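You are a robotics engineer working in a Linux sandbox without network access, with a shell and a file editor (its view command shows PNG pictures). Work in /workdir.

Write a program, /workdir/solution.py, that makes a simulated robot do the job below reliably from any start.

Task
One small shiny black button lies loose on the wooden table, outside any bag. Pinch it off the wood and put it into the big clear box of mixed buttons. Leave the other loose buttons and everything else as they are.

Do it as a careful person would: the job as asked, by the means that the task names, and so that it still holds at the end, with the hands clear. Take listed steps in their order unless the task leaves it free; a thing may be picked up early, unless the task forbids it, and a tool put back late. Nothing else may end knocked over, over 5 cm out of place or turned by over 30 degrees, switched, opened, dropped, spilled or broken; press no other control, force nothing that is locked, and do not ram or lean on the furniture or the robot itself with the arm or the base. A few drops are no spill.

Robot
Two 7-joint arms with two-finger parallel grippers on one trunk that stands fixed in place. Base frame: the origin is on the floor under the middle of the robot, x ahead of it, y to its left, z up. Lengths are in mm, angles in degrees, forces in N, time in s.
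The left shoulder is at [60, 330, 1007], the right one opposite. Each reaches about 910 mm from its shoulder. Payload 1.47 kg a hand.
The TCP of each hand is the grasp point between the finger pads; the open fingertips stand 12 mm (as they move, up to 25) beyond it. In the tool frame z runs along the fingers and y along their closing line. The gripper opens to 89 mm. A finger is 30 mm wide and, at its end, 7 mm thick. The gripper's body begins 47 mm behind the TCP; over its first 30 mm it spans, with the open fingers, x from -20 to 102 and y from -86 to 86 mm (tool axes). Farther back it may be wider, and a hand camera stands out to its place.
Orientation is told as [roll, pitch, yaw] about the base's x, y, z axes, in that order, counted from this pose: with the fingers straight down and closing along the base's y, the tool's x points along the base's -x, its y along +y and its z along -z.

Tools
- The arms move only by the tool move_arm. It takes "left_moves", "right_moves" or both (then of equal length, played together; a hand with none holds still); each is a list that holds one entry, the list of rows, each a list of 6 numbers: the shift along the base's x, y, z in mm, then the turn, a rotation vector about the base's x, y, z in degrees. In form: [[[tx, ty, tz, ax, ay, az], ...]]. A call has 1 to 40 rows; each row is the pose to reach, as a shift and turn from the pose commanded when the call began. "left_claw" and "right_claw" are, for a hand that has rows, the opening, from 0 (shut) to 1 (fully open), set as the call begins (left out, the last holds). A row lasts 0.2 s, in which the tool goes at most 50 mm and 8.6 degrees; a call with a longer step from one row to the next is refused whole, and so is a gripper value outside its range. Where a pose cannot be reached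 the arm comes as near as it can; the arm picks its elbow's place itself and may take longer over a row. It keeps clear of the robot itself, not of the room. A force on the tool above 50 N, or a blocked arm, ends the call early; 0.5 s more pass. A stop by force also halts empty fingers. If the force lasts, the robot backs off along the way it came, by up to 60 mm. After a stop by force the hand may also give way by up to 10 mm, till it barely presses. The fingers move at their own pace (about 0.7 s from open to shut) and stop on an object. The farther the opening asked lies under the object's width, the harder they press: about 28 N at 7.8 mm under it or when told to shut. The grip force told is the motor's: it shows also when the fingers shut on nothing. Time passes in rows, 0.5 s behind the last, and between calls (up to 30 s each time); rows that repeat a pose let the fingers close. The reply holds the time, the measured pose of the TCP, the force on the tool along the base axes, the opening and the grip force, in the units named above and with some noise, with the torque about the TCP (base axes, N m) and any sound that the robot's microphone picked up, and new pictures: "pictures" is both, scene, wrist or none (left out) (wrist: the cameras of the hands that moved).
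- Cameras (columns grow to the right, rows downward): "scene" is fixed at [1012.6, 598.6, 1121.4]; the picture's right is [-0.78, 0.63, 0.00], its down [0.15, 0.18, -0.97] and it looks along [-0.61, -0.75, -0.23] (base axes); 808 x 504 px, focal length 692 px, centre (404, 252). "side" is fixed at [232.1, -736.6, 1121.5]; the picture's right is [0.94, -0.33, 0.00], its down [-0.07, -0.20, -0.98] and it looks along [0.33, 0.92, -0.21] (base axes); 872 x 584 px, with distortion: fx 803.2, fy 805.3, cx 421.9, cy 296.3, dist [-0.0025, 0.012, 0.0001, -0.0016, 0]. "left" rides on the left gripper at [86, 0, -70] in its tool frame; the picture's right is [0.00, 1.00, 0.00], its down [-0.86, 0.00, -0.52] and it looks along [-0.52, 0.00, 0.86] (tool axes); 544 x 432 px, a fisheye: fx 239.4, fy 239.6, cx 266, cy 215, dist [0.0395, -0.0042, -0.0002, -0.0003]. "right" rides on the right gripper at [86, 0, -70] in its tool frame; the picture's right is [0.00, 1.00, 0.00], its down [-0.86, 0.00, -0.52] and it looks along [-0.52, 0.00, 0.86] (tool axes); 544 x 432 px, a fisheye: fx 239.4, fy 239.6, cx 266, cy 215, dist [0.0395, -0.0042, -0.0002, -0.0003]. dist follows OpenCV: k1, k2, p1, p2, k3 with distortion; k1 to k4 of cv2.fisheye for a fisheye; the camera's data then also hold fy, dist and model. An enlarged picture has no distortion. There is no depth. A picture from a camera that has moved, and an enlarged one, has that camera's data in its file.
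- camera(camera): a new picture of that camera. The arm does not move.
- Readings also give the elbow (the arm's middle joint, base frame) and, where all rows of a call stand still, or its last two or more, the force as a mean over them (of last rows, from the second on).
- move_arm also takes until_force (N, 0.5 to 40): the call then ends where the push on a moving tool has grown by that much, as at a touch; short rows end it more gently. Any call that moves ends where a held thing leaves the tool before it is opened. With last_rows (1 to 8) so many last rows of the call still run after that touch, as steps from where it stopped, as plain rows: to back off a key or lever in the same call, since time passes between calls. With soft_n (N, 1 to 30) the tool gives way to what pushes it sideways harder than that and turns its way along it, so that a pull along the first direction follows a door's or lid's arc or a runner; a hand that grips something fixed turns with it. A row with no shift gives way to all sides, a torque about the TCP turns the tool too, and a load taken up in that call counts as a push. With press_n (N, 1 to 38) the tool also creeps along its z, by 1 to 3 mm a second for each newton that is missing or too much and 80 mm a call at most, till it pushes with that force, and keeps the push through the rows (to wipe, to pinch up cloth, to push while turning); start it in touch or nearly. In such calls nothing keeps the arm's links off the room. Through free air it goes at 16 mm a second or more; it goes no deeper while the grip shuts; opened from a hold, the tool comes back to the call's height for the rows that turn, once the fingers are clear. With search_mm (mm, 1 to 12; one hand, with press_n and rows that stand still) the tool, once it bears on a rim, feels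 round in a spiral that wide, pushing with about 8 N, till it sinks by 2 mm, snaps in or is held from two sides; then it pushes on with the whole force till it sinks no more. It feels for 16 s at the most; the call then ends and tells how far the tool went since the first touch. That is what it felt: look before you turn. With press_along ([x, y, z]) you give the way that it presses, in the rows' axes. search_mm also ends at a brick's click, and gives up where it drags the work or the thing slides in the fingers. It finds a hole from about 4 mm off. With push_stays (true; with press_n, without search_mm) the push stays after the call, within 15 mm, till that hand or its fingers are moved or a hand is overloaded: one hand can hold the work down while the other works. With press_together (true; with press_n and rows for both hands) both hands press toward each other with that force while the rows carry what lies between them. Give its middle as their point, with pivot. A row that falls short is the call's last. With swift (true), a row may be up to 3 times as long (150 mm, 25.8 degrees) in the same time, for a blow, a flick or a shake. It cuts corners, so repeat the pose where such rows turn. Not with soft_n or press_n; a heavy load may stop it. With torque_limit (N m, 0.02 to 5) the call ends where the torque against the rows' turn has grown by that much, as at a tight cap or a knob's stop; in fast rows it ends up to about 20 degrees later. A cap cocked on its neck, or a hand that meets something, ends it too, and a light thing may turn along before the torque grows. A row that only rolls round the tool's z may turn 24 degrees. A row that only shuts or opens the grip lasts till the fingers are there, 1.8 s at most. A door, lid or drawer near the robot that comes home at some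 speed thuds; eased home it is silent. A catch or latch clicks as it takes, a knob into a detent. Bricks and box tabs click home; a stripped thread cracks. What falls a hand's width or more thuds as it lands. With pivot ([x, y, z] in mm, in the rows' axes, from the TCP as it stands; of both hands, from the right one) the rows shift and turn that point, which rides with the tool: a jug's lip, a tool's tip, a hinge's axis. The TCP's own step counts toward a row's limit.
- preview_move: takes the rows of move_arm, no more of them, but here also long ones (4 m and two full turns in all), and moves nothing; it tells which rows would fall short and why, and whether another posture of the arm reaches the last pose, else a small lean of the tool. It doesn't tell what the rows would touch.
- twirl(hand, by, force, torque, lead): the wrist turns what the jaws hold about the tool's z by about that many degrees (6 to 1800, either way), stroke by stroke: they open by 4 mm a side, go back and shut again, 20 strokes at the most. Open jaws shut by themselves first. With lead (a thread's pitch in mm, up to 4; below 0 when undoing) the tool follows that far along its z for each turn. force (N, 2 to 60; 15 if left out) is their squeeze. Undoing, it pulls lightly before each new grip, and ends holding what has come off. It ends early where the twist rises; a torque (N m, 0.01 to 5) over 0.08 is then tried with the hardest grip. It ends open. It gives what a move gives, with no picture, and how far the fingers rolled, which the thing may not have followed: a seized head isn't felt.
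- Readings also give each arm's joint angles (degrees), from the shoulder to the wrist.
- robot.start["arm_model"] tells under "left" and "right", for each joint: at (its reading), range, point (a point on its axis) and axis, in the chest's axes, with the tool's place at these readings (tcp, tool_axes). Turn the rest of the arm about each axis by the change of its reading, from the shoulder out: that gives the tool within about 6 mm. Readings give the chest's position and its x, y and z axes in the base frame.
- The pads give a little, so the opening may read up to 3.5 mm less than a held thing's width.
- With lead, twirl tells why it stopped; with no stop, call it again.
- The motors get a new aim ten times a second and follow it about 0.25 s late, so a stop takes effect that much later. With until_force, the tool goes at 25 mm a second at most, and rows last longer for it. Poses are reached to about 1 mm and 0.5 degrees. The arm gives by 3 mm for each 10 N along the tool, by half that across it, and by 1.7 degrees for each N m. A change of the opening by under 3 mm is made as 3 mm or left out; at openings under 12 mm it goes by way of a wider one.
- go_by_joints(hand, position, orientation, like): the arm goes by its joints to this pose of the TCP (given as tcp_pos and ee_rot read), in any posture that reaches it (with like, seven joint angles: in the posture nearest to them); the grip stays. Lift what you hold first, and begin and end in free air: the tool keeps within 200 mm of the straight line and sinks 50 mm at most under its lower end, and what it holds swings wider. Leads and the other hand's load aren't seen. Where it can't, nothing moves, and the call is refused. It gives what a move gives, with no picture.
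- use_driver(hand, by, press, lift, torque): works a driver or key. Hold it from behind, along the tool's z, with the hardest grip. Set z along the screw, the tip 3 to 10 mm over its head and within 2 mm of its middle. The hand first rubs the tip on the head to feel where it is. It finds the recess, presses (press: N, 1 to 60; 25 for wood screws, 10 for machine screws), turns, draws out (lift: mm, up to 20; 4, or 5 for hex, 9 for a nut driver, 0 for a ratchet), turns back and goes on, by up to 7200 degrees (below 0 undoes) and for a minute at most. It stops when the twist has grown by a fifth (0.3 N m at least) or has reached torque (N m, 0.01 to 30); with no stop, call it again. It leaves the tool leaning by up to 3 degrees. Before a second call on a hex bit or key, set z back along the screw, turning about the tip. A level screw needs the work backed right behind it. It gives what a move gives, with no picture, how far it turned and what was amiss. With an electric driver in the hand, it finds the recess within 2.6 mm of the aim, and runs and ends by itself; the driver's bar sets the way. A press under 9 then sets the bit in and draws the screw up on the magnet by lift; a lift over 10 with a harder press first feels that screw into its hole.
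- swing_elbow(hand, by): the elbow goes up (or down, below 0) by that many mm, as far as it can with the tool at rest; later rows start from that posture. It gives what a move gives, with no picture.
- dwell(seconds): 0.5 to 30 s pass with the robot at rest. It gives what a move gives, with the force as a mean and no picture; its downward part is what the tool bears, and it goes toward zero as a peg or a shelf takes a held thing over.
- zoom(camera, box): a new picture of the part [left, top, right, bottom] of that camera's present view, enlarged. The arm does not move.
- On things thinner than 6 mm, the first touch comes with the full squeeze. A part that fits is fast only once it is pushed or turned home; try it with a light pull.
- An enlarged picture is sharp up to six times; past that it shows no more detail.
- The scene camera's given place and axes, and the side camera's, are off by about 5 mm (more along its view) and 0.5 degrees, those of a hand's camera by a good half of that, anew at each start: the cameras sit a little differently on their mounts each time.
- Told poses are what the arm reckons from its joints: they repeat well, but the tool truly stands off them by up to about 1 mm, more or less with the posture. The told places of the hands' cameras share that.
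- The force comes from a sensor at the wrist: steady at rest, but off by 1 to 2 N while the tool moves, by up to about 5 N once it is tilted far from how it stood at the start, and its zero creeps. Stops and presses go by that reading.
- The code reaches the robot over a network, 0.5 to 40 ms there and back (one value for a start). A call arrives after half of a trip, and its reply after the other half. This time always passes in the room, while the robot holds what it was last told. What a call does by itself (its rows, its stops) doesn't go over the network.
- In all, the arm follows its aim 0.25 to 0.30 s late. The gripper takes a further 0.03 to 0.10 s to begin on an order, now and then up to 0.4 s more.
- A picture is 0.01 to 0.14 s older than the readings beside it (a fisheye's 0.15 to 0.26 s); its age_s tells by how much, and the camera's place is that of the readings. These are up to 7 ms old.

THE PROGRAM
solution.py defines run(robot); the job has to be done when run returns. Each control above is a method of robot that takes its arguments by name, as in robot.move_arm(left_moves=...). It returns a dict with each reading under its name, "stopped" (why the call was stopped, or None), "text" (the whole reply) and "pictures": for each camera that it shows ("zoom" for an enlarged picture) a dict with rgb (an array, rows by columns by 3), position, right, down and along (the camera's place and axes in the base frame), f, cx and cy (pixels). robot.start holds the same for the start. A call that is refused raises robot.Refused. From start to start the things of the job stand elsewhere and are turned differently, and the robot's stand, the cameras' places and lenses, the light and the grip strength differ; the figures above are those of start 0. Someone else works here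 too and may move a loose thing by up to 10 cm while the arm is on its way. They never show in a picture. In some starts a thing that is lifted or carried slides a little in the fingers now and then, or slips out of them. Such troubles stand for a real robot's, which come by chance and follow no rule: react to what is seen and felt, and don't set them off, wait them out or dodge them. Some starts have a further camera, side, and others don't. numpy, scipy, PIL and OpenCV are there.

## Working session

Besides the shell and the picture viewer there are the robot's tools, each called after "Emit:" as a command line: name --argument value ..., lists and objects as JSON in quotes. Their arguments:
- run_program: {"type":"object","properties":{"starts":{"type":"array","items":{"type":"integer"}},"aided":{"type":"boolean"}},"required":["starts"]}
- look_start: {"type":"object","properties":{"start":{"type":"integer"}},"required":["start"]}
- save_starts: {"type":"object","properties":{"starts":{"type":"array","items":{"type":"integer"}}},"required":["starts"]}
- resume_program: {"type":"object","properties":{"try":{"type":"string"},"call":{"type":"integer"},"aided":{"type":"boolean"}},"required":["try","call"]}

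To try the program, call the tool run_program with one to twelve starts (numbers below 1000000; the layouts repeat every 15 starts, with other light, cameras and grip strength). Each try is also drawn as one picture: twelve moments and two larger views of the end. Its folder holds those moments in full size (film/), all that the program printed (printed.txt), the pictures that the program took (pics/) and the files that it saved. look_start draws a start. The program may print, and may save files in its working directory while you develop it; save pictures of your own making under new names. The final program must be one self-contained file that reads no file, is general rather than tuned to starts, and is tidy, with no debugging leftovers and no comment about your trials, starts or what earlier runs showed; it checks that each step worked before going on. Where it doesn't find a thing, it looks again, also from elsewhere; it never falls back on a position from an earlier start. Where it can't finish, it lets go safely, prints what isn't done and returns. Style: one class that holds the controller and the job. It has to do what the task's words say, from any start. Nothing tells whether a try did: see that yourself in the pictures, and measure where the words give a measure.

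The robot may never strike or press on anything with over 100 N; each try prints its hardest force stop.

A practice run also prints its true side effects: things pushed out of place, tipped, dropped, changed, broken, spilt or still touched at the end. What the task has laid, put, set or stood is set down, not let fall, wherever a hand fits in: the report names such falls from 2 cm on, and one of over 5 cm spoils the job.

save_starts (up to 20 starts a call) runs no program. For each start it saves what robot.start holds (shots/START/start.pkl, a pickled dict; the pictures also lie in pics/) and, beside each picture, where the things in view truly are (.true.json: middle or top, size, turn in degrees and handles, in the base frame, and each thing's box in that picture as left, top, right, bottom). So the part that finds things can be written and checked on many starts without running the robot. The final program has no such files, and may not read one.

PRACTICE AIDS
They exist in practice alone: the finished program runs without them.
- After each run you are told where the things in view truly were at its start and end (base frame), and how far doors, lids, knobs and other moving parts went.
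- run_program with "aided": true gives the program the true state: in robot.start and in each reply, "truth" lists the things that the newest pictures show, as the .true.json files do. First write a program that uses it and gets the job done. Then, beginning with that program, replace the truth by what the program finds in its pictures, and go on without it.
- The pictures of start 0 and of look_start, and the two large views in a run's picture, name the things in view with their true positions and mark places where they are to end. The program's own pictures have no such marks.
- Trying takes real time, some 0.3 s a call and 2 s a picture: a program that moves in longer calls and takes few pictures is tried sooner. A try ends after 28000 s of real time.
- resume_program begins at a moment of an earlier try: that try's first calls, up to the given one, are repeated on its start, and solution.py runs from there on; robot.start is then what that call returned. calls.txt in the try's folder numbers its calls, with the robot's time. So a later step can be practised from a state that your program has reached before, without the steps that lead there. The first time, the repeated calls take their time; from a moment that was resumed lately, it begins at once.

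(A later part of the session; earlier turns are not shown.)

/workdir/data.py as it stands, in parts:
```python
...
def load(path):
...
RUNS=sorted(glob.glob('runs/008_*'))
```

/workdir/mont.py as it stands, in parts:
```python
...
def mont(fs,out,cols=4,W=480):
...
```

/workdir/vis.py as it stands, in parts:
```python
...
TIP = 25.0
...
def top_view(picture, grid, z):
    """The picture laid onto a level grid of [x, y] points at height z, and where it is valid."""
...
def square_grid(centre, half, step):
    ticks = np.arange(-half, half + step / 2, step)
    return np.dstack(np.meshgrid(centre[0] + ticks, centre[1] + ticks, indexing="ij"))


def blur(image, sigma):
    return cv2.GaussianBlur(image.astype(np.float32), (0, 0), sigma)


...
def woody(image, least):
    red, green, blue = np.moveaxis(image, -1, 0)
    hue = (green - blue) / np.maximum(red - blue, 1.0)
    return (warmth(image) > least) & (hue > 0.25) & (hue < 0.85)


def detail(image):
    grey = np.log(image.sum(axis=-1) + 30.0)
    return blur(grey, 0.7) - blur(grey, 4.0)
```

View /workdir/v/m.png

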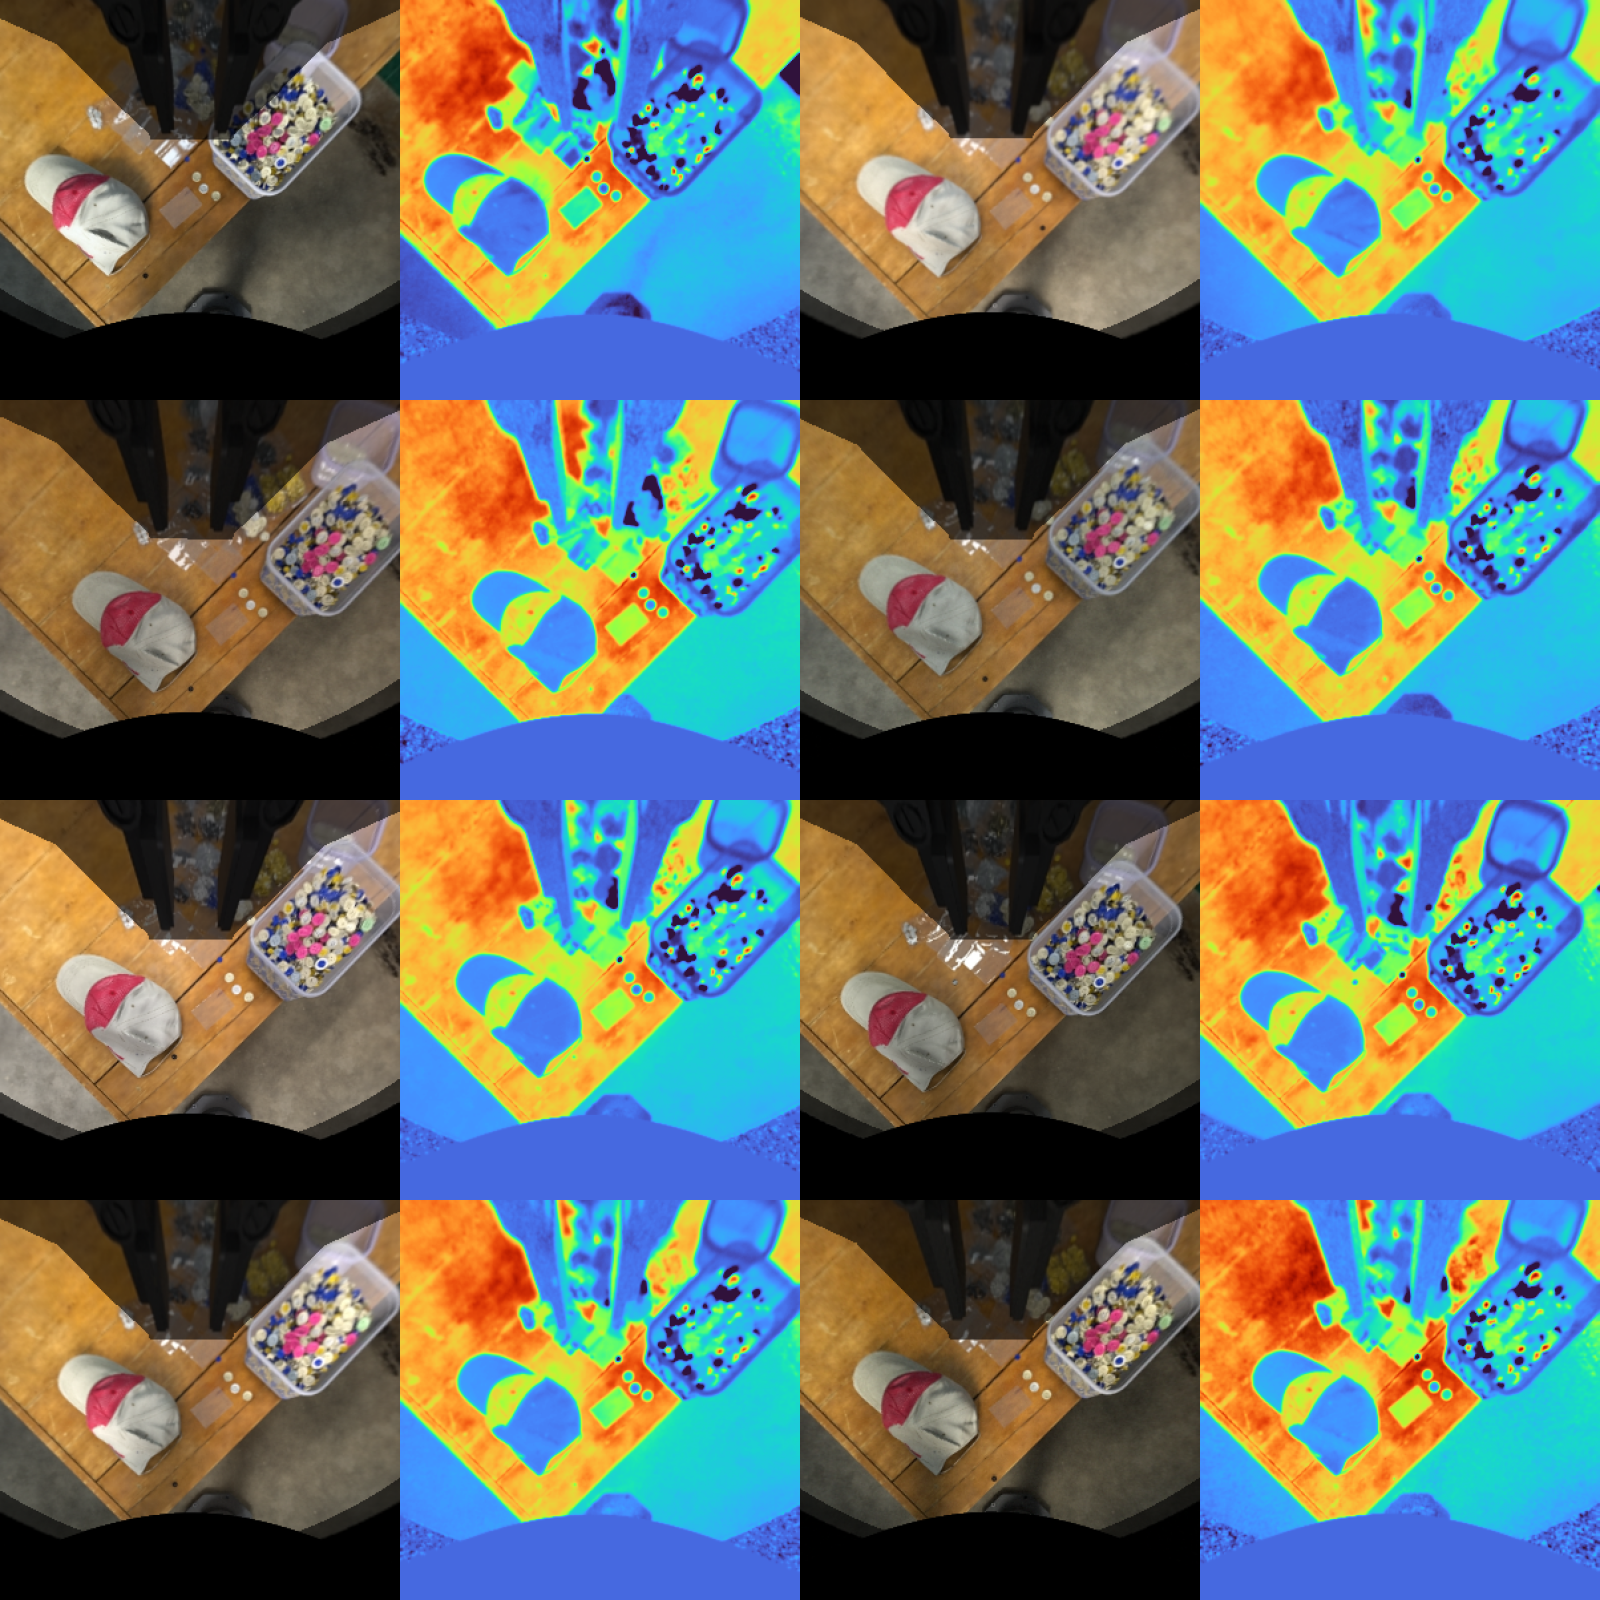

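```bash
cd /workdir; ls; ls runs; cat vis.py; cat data.py; cat base.py
```

```text
base.py
data.py
geo.py
mont.py
ov.py
pics
runs
shots
solution.py
start0
t1.py
t2.py
v
vis.py
002_start0
003_start0
004_start1
004_start2
004_start3
004_start4
004_start5
004_start6
005_start1
005_start3
005_start4
006_start6
007_start1
007_start4
007_start7
007_start8
008_start10
008_start12
008_start13
008_start14
008_start19
008_start21
008_start7
008_start9
import cv2
import numpy as np
from scipy import ndimage

BUTTON_WIDTH = 12.0
HEAP_SIZE = (220.0, 145.0)
CAMERA_MOUNT = np.array([86.0, 0.0, -70.0])
TIP = 25.0


def turn(yaw):
    c, s = np.cos(np.radians(yaw)), np.sin(np.radians(yaw))
    return np.array([[c, -s], [s, c]])


def project(picture, points):
    """Pixel columns and rows of base-frame points, and their angle off the camera's axis."""
    axes = np.array([picture["right"], picture["down"], picture["along"]])
    x, y, z = np.moveaxis((points - picture["position"]) @ axes.T, -1, 0)
    radius = np.hypot(x, y) + 1e-9
    angle = np.arctan2(radius, z)
    if picture.get("model") == "fisheye":
        reach = angle * np.polyval([*picture["dist"][::-1], 1.0], angle ** 2)
    else:
        reach = radius / np.maximum(z, 1e-3)
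    return (picture["cx"] + picture["f"] * reach * x / radius,
            picture["cy"] + picture.get("fy", picture["f"]) * reach * y / radius, np.degrees(angle))


def behind_hand(picture, points):
    """Which points the hand hides from its own camera."""
    x, y, z = np.moveaxis((points - picture["position"]) @ picture["tool"], -1, 0)
    scale = (CAMERA_MOUNT[0] - 15.0) / np.maximum(-x, 1e-6)
    across, depth = np.abs(y * scale), CAMERA_MOUNT[2] + z * scale
    fingers = across < np.interp(depth, [-30, -15, 5, TIP], [75, 45, 36, 25])
    return (depth < -30) | (fingers & (depth < TIP + 5))


def top_view(picture, grid, z):
    """The picture laid onto a level grid of [x, y] points at height z, and where it is valid."""
    points = np.dstack([grid, np.full(grid.shape[:2], z)])
    u, v, angle = project(picture, points)
    rows, columns = picture["rgb"].shape[:2]
    seen = (u > 0) & (u < columns - 1) & (v > 0) & (v < rows - 1) & (angle < 61)
    image = cv2.remap(picture["rgb"], u.astype(np.float32), v.astype(np.float32), cv2.INTER_LINEAR)
    return image.astype(np.float32), seen & ~behind_hand(picture, points)


def square_grid(centre, half, step):
    ticks = np.arange(-half, half + step / 2, step)
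    return np.dstack(np.meshgrid(centre[0] + ticks, centre[1] + ticks, indexing="ij"))


def blur(image, sigma):
    return cv2.GaussianBlur(image.astype(np.float32), (0, 0), sigma)


def disc(diameter):
    size = int(round(diameter)) | 1
    return cv2.getStructuringElement(cv2.MORPH_ELLIPSE, (size, size))


def opened(mask, diameter):
    return cv2.morphologyEx(mask.astype(np.uint8), cv2.MORPH_OPEN, disc(diameter)) > 0


def closed(mask, diameter):
    return cv2.morphologyEx(mask.astype(np.uint8), cv2.MORPH_CLOSE, disc(diameter)) > 0


def warmth(image):
    """Red against blue, whatever the brightness: high on wood, near 0 on grey, below 0 on blue."""
    return (image[..., 0] - image[..., 2]) / (image[..., 0] + image[..., 2] + 12.0)


def woody(image, least):
    red, green, blue = np.moveaxis(image, -1, 0)
    hue = (green - blue) / np.maximum(red - blue, 1.0)
    return (warmth(image) > least) & (hue > 0.25) & (hue < 0.85)


def detail(image):
    grey = np.log(image.sum(axis=-1) + 30.0)
    return blur(grey, 0.7) - blur(grey, 4.0)
import pickle,glob,numpy as np
from scipy.spatial.transform import Rotation as Rot
R0=np.diag([-1.,1,-1])
def load(path):
    L=pickle.load(open(path+'/log.pkl','rb')); out={}; last=None
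    for t,n,k,o in L:
        if 'left_tcp_pos' in o: last=o
        for c,p in o.get('pictures',{}).items():
            if c in('left','zoom'):
                p['tool']=Rot.from_euler('xyz',last['left_ee_rot'],degrees=True).as_matrix()@R0; p['tcp']=np.array(last['left_tcp_pos']); p['k']=k; p['width']=last['left_gripper_width']
                out.setdefault(t+('_z' if c=='zoom' and not t.endswith('z') and t!='tile' else ''),[]).append(p)
    T=L[0][3]['truth']; out['b']=np.array(T[0]['centre']); out['box']=np.array([t for t in T if t['name']=='button box'][0]['centre'])
    return out
RUNS=sorted(glob.glob('runs/008_*'))
import numpy as np, pickle, time, cv2
from scipy.spatial.transform import Rotation as Rot
def project(p,P):
    d=np.asarray(P,float)-np.asarray(p['position'])
    x,y,z=d@np.asarray(p['right']),d@np.asarray(p['down']),d@np.asarray(p['along'])
    fy=p.get('fy',p['f'])
    if p.get('model')=='fisheye':
        r=np.hypot(x,y)+1e-9; th=np.arctan2(r,z); k=p['dist']
        td=th*(1+k[0]*th**2+k[1]*th**4+k[2]*th**6+k[3]*th**8)
        return np.stack([p['cx']+p['f']*td*x/r,p['cy']+fy*td*y/r],-1)
    return np.stack([p['cx']+p['f']*x/z,p['cy']+fy*y/z],-1)
class X:
    def __init__(s,r): s.r=r; s.s=r.start; s.log=[]; s.f=open("log.txt","w")
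    def call(s,n,tag='',**k):
        o=getattr(s.r,n)(**k)
        if 'left_tcp_pos' in o: s.s=o
        s.log.append((tag,n,k,o))
        print(len(s.log),tag,n,o.get('time_s'),o.get('stopped'),o.get('left_tcp_pos'),o.get('left_ee_rot'),o.get('left_contact_force'),o.get('left_gripper_width'),o.get('left_gripper_force'),file=s.f,flush=True)
        return o
    def rows(s,h,p,rot,step=45):
        d=np.array(p,float)-s.s[h+'_tcp_pos']
        rv=(Rot.from_euler('xyz',rot,degrees=True)*Rot.from_euler('xyz',s.s[h+'_ee_rot'],degrees=True).inv()).as_rotvec(degrees=True)
        n=int(max(1,np.ceil(np.linalg.norm(d)/step),np.ceil(np.linalg.norm(rv)/8)))
        return [[(np.r_[d,rv]*(i+1)/n).tolist() for i in range(n)]]
    def go(s,p,rot,h='left',step=45,tag='',**k):
        return s.call('move_arm',tag,**{h+'_moves':s.rows(h,p,rot,step)},**k)
    def rel(s,d,n=1,tag='',**k):
        return s.call('move_arm',tag,left_moves=[[[d[0]*(i+1)/n,d[1]*(i+1)/n,d[2]*(i+1)/n,0,0,0] for i in range(n)]],**k)
    def zoomat(s,P,half,tag='',cam='left'):
        p=s.call('camera',tag,camera=cam)['pictures'][cam]
        u,v=project(p,P)
        return s.call('zoom',tag,camera=cam,box=[int(u-half),int(v-half),int(u+half),int(v+half)])
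    def save(s): pickle.dump(s.log,open('log.pkl','wb'))
```

```bash
cd /workdir; cat solution.py; cat t2.py; cat geo.py; cat mont.py; nproc; free -g
```

```text
import numpy as np, pickle, time, cv2
from scipy.spatial.transform import Rotation as Rot
def project(p,P):
    d=np.asarray(P,float)-np.asarray(p['position'])
    x,y,z=d@np.asarray(p['right']),d@np.asarray(p['down']),d@np.asarray(p['along'])
    fy=p.get('fy',p['f'])
    if p.get('model')=='fisheye':
        r=np.hypot(x,y)+1e-9; th=np.arctan2(r,z); k=p['dist']
        td=th*(1+k[0]*th**2+k[1]*th**4+k[2]*th**6+k[3]*th**8)
        return np.stack([p['cx']+p['f']*td*x/r,p['cy']+fy*td*y/r],-1)
    return np.stack([p['cx']+p['f']*x/z,p['cy']+fy*y/z],-1)
class X:
    def __init__(s,r): s.r=r; s.s=r.start; s.log=[]; s.f=open("log.txt","w")
    def call(s,n,tag='',**k):
        o=getattr(s.r,n)(**k)
        if 'left_tcp_pos' in o: s.s=o
        s.log.append((tag,n,k,o))
        print(len(s.log),tag,n,o.get('time_s'),o.get('stopped'),o.get('left_tcp_pos'),o.get('left_ee_rot'),o.get('left_contact_force'),o.get('left_gripper_width'),o.get('left_gripper_force'),file=s.f,flush=True)
        return o
    def rows(s,h,p,rot,step=45):
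        d=np.array(p,float)-s.s[h+'_tcp_pos']
        rv=(Rot.from_euler('xyz',rot,degrees=True)*Rot.from_euler('xyz',s.s[h+'_ee_rot'],degrees=True).inv()).as_rotvec(degrees=True)
        n=int(max(1,np.ceil(np.linalg.norm(d)/step),np.ceil(np.linalg.norm(rv)/8)))
        return [[(np.r_[d,rv]*(i+1)/n).tolist() for i in range(n)]]
    def go(s,p,rot,h='left',step=45,tag='',**k):
        return s.call('move_arm',tag,**{h+'_moves':s.rows(h,p,rot,step)},**k)
    def rel(s,d,n=1,tag='',**k):
        return s.call('move_arm',tag,left_moves=[[[d[0]*(i+1)/n,d[1]*(i+1)/n,d[2]*(i+1)/n,0,0,0] for i in range(n)]],**k)
    def zoomat(s,P,half,tag='',cam='left'):
        p=s.call('camera',tag,camera=cam)['pictures'][cam]
        u,v=project(p,P)
        return s.call('zoom',tag,camera=cam,box=[int(u-half),int(v-half),int(u+half),int(v+half)])
    def save(s): pickle.dump(s.log,open('log.pkl','wb'))
def run(robot):
    x=X(robot)
    x.log.append(('start','start',{},robot.start))
    T=robot.start['truth']
    b=np.array(T[0]['centre']); box=np.array([t for t in T if t['name']=='button box'][0]['centre'])
    def settle(tag,pic='wrist'):
        return x.rel([0,0,0],1,tag=tag,pictures=pic)
    def zoom(p,c,half,tag):
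        g=np.linspace(-half,half,5); P=np.array([[c[0]+i,c[1]+j,c[2]] for i in g for j in g])
        uv=project(p,P); lo=np.clip(uv.min(0),0,[543,431]); hi=np.clip(uv.max(0),0,[543,431])
        try: x.call('zoom',tag,camera='left',box=[int(lo[0]),int(lo[1]),int(hi[0])+1,int(hi[1])+1]); x.log[-1][2]['c']=c
        except robot.Refused as e: print('refused',tag,c,lo,hi,e)
    x.go([400,-300,1100],[0,0,0],h='right')
    x.go([560,170,1040],[0,0,0],left_claw=24/89); settle('A')
    x.go([600,100,1040],[0,0,0]); p=settle('B')['pictures']['left']
    for c in [(420,200),(620,200),(620,0),(820,200),(620,400),(420,400),(820,0)]:
        zoom(p,np.array([*c,742.]),115,'tile')
    x.go(b+[86,0,125],[0,0,0]); p=settle('top')['pictures']['left']
    zoom(p,b,75,'topz')
    x.go(b+[-4,-4,125],[0,0,45])
    x.rel([0,0,-110],22,until_force=3,tag='touch'); p=settle('touch')['pictures']['left']
    zoom(p,np.array(x.s['left_tcp_pos'])-[0,0,25],22,'touchz')
    x.rel([0,0,0],1,press_n=3)
    o=x.rel([0,0,0],4,left_claw=9/89,press_n=3,tag='close')
    print(o['left_tcp_pos'],o['left_gripper_width'],o['left_gripper_force'])
    o=x.rel([0,0,88],2,tag='lift')
    t=box+70*np.array([-.72,.69,0])+15*np.array([-.69,-.72,0]); t[2]=855
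    if not o['stopped']: o=x.go(t,[0,0,45],tag='carry',pictures='wrist')
    if o['stopped']: print('LOST',o['left_tcp_pos'])
    else:
        p=o['pictures']['left']
        zoom(p,t-[0,0,65],80,'overz')
        x.rel([0,0,-60],20,until_force=2.5,tag='boxtouch')
        c=np.array(x.s['left_tcp_pos'])-[0,0,24]
        x.rel([0,0,0],3,left_claw=0.22,tag='open')
        x.go(t+[0,0,20],[0,0,45]); p=settle('after')['pictures']['left']
        for i in range(3):
            zoom(p,c,35,'afterz'); x.call('dwell',seconds=1.5)
    x.save()
from vis import *; from data import *; from mont import mont
ims=[]
for r in RUNS:
    d=load(r); g=square_grid((600,150),450,3)
    im,ok=top_view(d['A'][0],g,740); w=warmth(blur(im,.7))
    a=(im*(0.4+0.6*ok[...,None])).astype(np.uint8)[::-1,::-1,::-1]
    b=cv2.applyColorMap(np.clip((w+.1)/.8*255,0,255).astype(np.uint8),cv2.COLORMAP_TURBO)[::-1,::-1]
    ims+=[a,b]
    print(r,np.percentile(w[ok&woody(im,.3)],[10,50,90]).round(2))
mont(ims,'v/m.png',4,400)
import numpy as np,cv2
def project(p,P):
    d=np.asarray(P,float)-np.asarray(p['position'])
    x,y,z=d@np.asarray(p['right']),d@np.asarray(p['down']),d@np.asarray(p['along'])
    fy=p.get('fy',p['f'])
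    if p.get('model')=='fisheye':
        r=np.hypot(x,y)+1e-9; th=np.arctan2(r,z); k=p['dist']
        td=th*(1+k[0]*th**2+k[1]*th**4+k[2]*th**6+k[3]*th**8)
        return np.stack([p['cx']+p['f']*td*x/r,p['cy']+fy*td*y/r],-1)
    z=np.where(z>1,z,1e-3)
    return np.stack([p['cx']+p['f']*x/z,p['cy']+fy*y/z],-1)
def ortho(p,x0,x1,y0,y1,z,res=1.):
    xs=np.arange(x1,x0,-res); ys=np.arange(y1,y0,-res)
    X,Y=np.meshgrid(xs,ys,indexing='ij')
    uv=project(p,np.stack([X,Y,np.full_like(X,z)],-1)).astype(np.float32)
    return cv2.remap(p['rgb'],uv[...,0],uv[...,1],cv2.INTER_CUBIC)
import sys,cv2,numpy as np,os
def mont(fs,out,cols=4,W=480):
    ims=[]
    for f in fs:
        im=cv2.imread(f) if isinstance(f,str) else f
        s=W/max(im.shape[:2]); im=cv2.resize(im,None,fx=s,fy=s,interpolation=cv2.INTER_AREA)
        c=np.zeros((W,W,3),np.uint8); c[:im.shape[0],:im.shape[1]]=im[:W,:W]
        if isinstance(f,str): cv2.putText(c,os.path.basename(f)[:-4],(5,18),0,.6,(0,255,255),2)
        ims.append(c)
    while len(ims)%cols: ims.append(ims[0]*0)
    cv2.imwrite(out,np.vstack([np.hstack(ims[i:i+cols]) for i in range(0,len(ims),cols)]))
if __name__=='__main__': mont(sys.argv[4:],sys.argv[1],int(sys.argv[2]),int(sys.argv[3]))
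2
               total        used        free      shared  buff/cache   available
Mem:               3           0           3           0           0           3
Swap:              0           0           0
```

```bash
cd /workdir; python3 - <<'E'
from data import *; from mont import mont
ims=[]
for r in RUNS[:3]:
    d=load(r)
    print(r,d['b'],d['box'],{k:len(v) for k,v in d.items() if isinstance(v,list)})
    for t in ['A','B','topz','touchz']:
        ims.append(d[t][0]['rgb'][...,::-1].copy())
mont(ims,'v/m.png',4,480)
print({k:(v if k!='rgb' else v.shape) for k,v in d['A'][0].items()})
print({k:(v if k!='rgb' else v.shape) for k,v in d['topz'][0].items()})
E
```

```text
runs/008_start10 [428. 274. 741.] [722.   0. 779.] {'start': 1, 'A': 1, 'B': 1, 'tile': 7, 'top': 1, 'topz': 1, 'touch': 1, 'touchz': 1, 'carry': 1, 'overz': 1, 'after': 1, 'afterz': 3}
runs/008_start12 [538.  53. 741.] [722. -70. 779.] {'start': 1, 'A': 1, 'B': 1, 'tile': 7, 'top': 1, 'topz': 1, 'touch': 1, 'touchz': 1, 'carry': 1, 'overz': 1, 'after': 1, 'afterz': 3}
runs/008_start13 [401. 169. 741.] [ 687. -106.  779.] {'start': 1, 'A': 1, 'B': 1, 'tile': 7, 'top': 1, 'topz': 1, 'touch': 1, 'touchz': 1, 'carry': 1, 'overz': 1, 'after': 1, 'afterz': 3}
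{'position': array([ 473.8,  169.2, 1110.7]), 'right': array([ 1.1e-03,  1.0e+00, -5.0e-04]), 'down': array([ 8.557e-01, -7.000e-04,  5.174e-01]), 'along': array([ 0.5174, -0.0011, -0.8557]), 'f': 239.4, 'cx': 266.0, 'cy': 215.0, 'fy': 239.6, 'dist': array([ 0.0395, -0.0042, -0.0002, -0.0003]), 'model': 'fisheye', 'age_s': 0.182, 'rgb': (432, 544, 3), 'tool': array([[-0.99999695,  0.00174228,  0.00174837],
       [ 0.00174533,  0.99999696,  0.00174228],
       [-0.00174533,  0.00174533, -0.99999695]]), 'tcp': array([ 560.5,  169.7, 1039.8]), 'k': {'left_moves': [[[0.0, 0.0, 0.0, 0, 0, 0]]], 'pictures': 'wrist'}, 'width': 23.6}
{'position': array([400.8, 168.4, 938. ]), 'right': array([ 3.0e-04,  1.0e+00, -1.2e-03]), 'down': array([8.588e-01, 3.000e-04, 5.123e-01]), 'along': array([ 0.5123, -0.0011, -0.8588]), 'f': 468.9, 'cx': 268.5, 'cy': 613.0, 'age_s': 0.195, 'rgb': (544, 544, 3), 'tool': array([[-0.99998629,  0.        , -0.00523596],
       [ 0.        ,  1.        ,  0.        ],
       [ 0.00523596,  0.        , -0.99998629]]), 'tcp': array([486.9, 168.7, 866.7]), 'k': {'camera': 'left', 'box': [170, 0, 364, 175], 'c': array([401., 169., 741.])}, 'width': 23.6}
```

View /workdir/v/m.png

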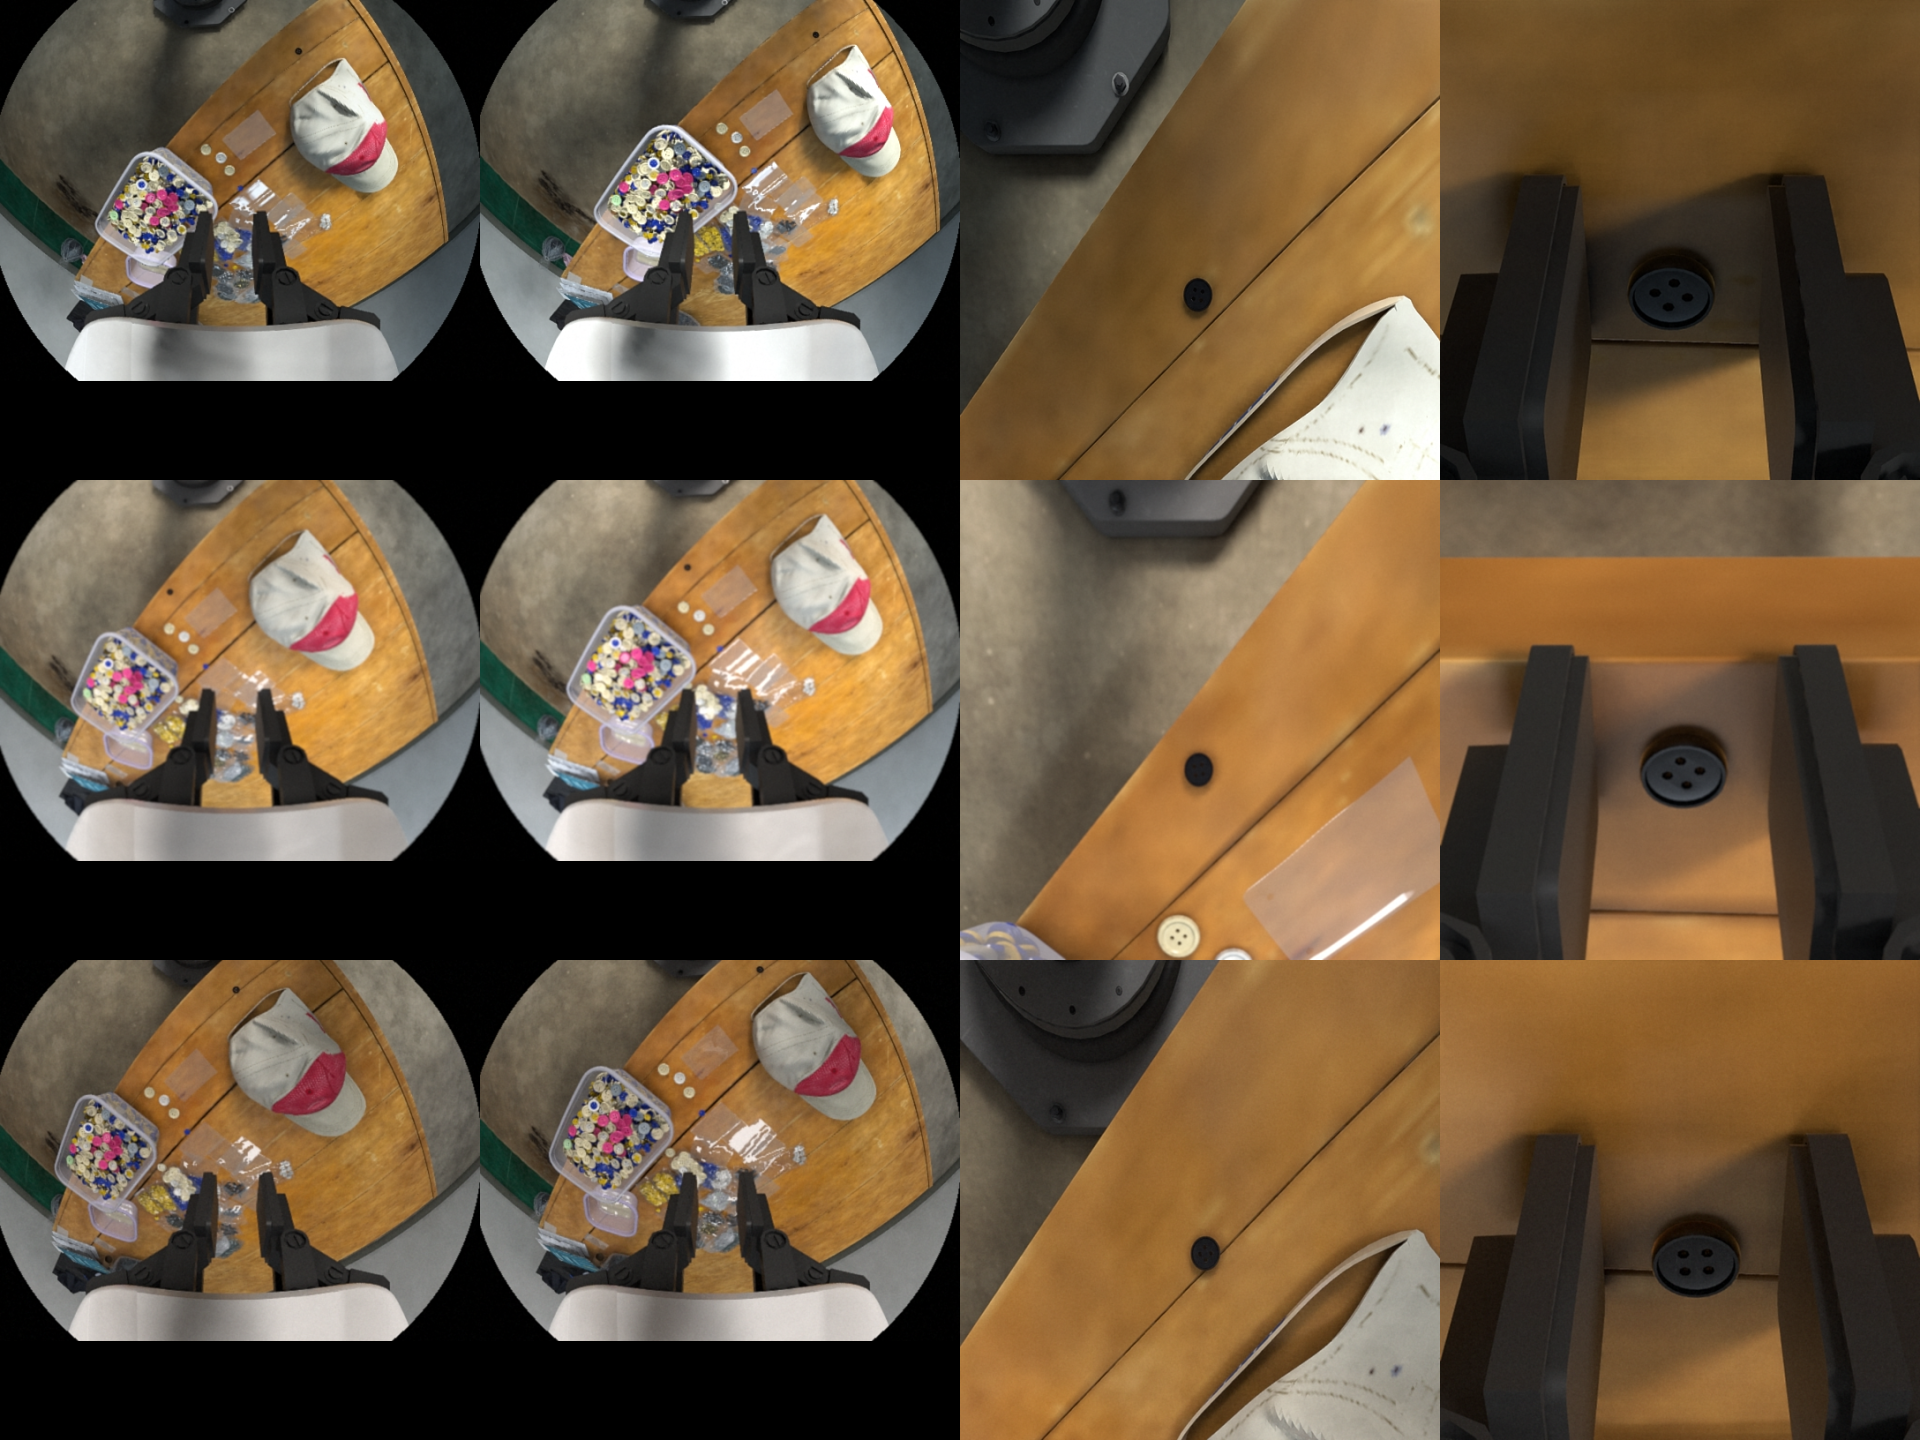

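```bash
cd /workdir; python3 - <<'E'
import re
s=open('vis.py').read()
s=s.replace("np.interp(depth, [-30, -15, 5, TIP], [75, 45, 36, 25])","np.interp(depth, [-30, -15, 5, TIP], [62, 34, 29, 22])")
open('vis.py','w').write(s)
E
cat > t3.py <<'E'
from vis import *; from data import *; from mont import mont
import time
def likeness(pair,grid,z,sigma):
    (a,sa),(b,sb)=[top_view(p,grid,z) for p in pair]
    da,db=detail(a),detail(b)
    ncc=blur(da*db,sigma)/np.sqrt((blur(da*da,sigma)+1e-4)*(blur(db*db,sigma)+1e-4))
    return ncc*(sa&sb),a,b
ims=[]
for r in RUNS:
    d=load(r); pair=[d['A'][0],d['B'][0]]
    t0=time.time()
    g=square_grid((650,150),350,4)
    zs=np.arange(620,900,6.); sc=[]
    for z in zs:
        n,a,b=likeness(pair,g,z,3); w=woody(a,.3)&woody(b,.3); sc.append((n*w).sum()/w.sum())
    sc=np.array(sc); i=sc.argmax(); zt=zs[i]+3*(sc[i-1]-sc[i+1])/(sc[i-1]-2*sc[i]+sc[i+1])
    t1=time.time()
    g=square_grid((650,150),450,3)
    hs=np.arange(0,100,4.)
    L=[likeness(pair,g,zt+h,3) for h in hs]
    N=np.array([l[0] for l in L]); best=N.argmax(0); conf=N.max(0); H=hs[best]
    print(r,round(zt,1),sc.max().round(2),np.median(sc).round(2),round(t1-t0,2),round(time.time()-t1,2))
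    col=cv2.applyColorMap((H*2.55).astype(np.uint8),cv2.COLORMAP_TURBO)*(conf>.7)[...,None]
    ims+=[L[0][1].astype(np.uint8)[::-1,::-1,::-1],col[::-1,::-1].astype(np.uint8)]
mont(ims,'v/m.png',4,450)
E
python3 t3.py
```

```text
runs/008_start10 740.7 0.74 0.21 0.21 0.4
runs/008_start12 736.4 0.71 0.22 0.2 0.34
runs/008_start13 743.3 0.71 0.19 0.21 0.33
runs/008_start14 736.0 0.72 0.24 0.2 0.32
runs/008_start19 747.4 0.71 0.19 0.21 0.33
runs/008_start21 740.8 0.73 0.21 0.21 0.32
runs/008_start7 739.0 0.73 0.23 0.21 0.32
runs/008_start9 749.6 0.7 0.2 0.21 0.32
```

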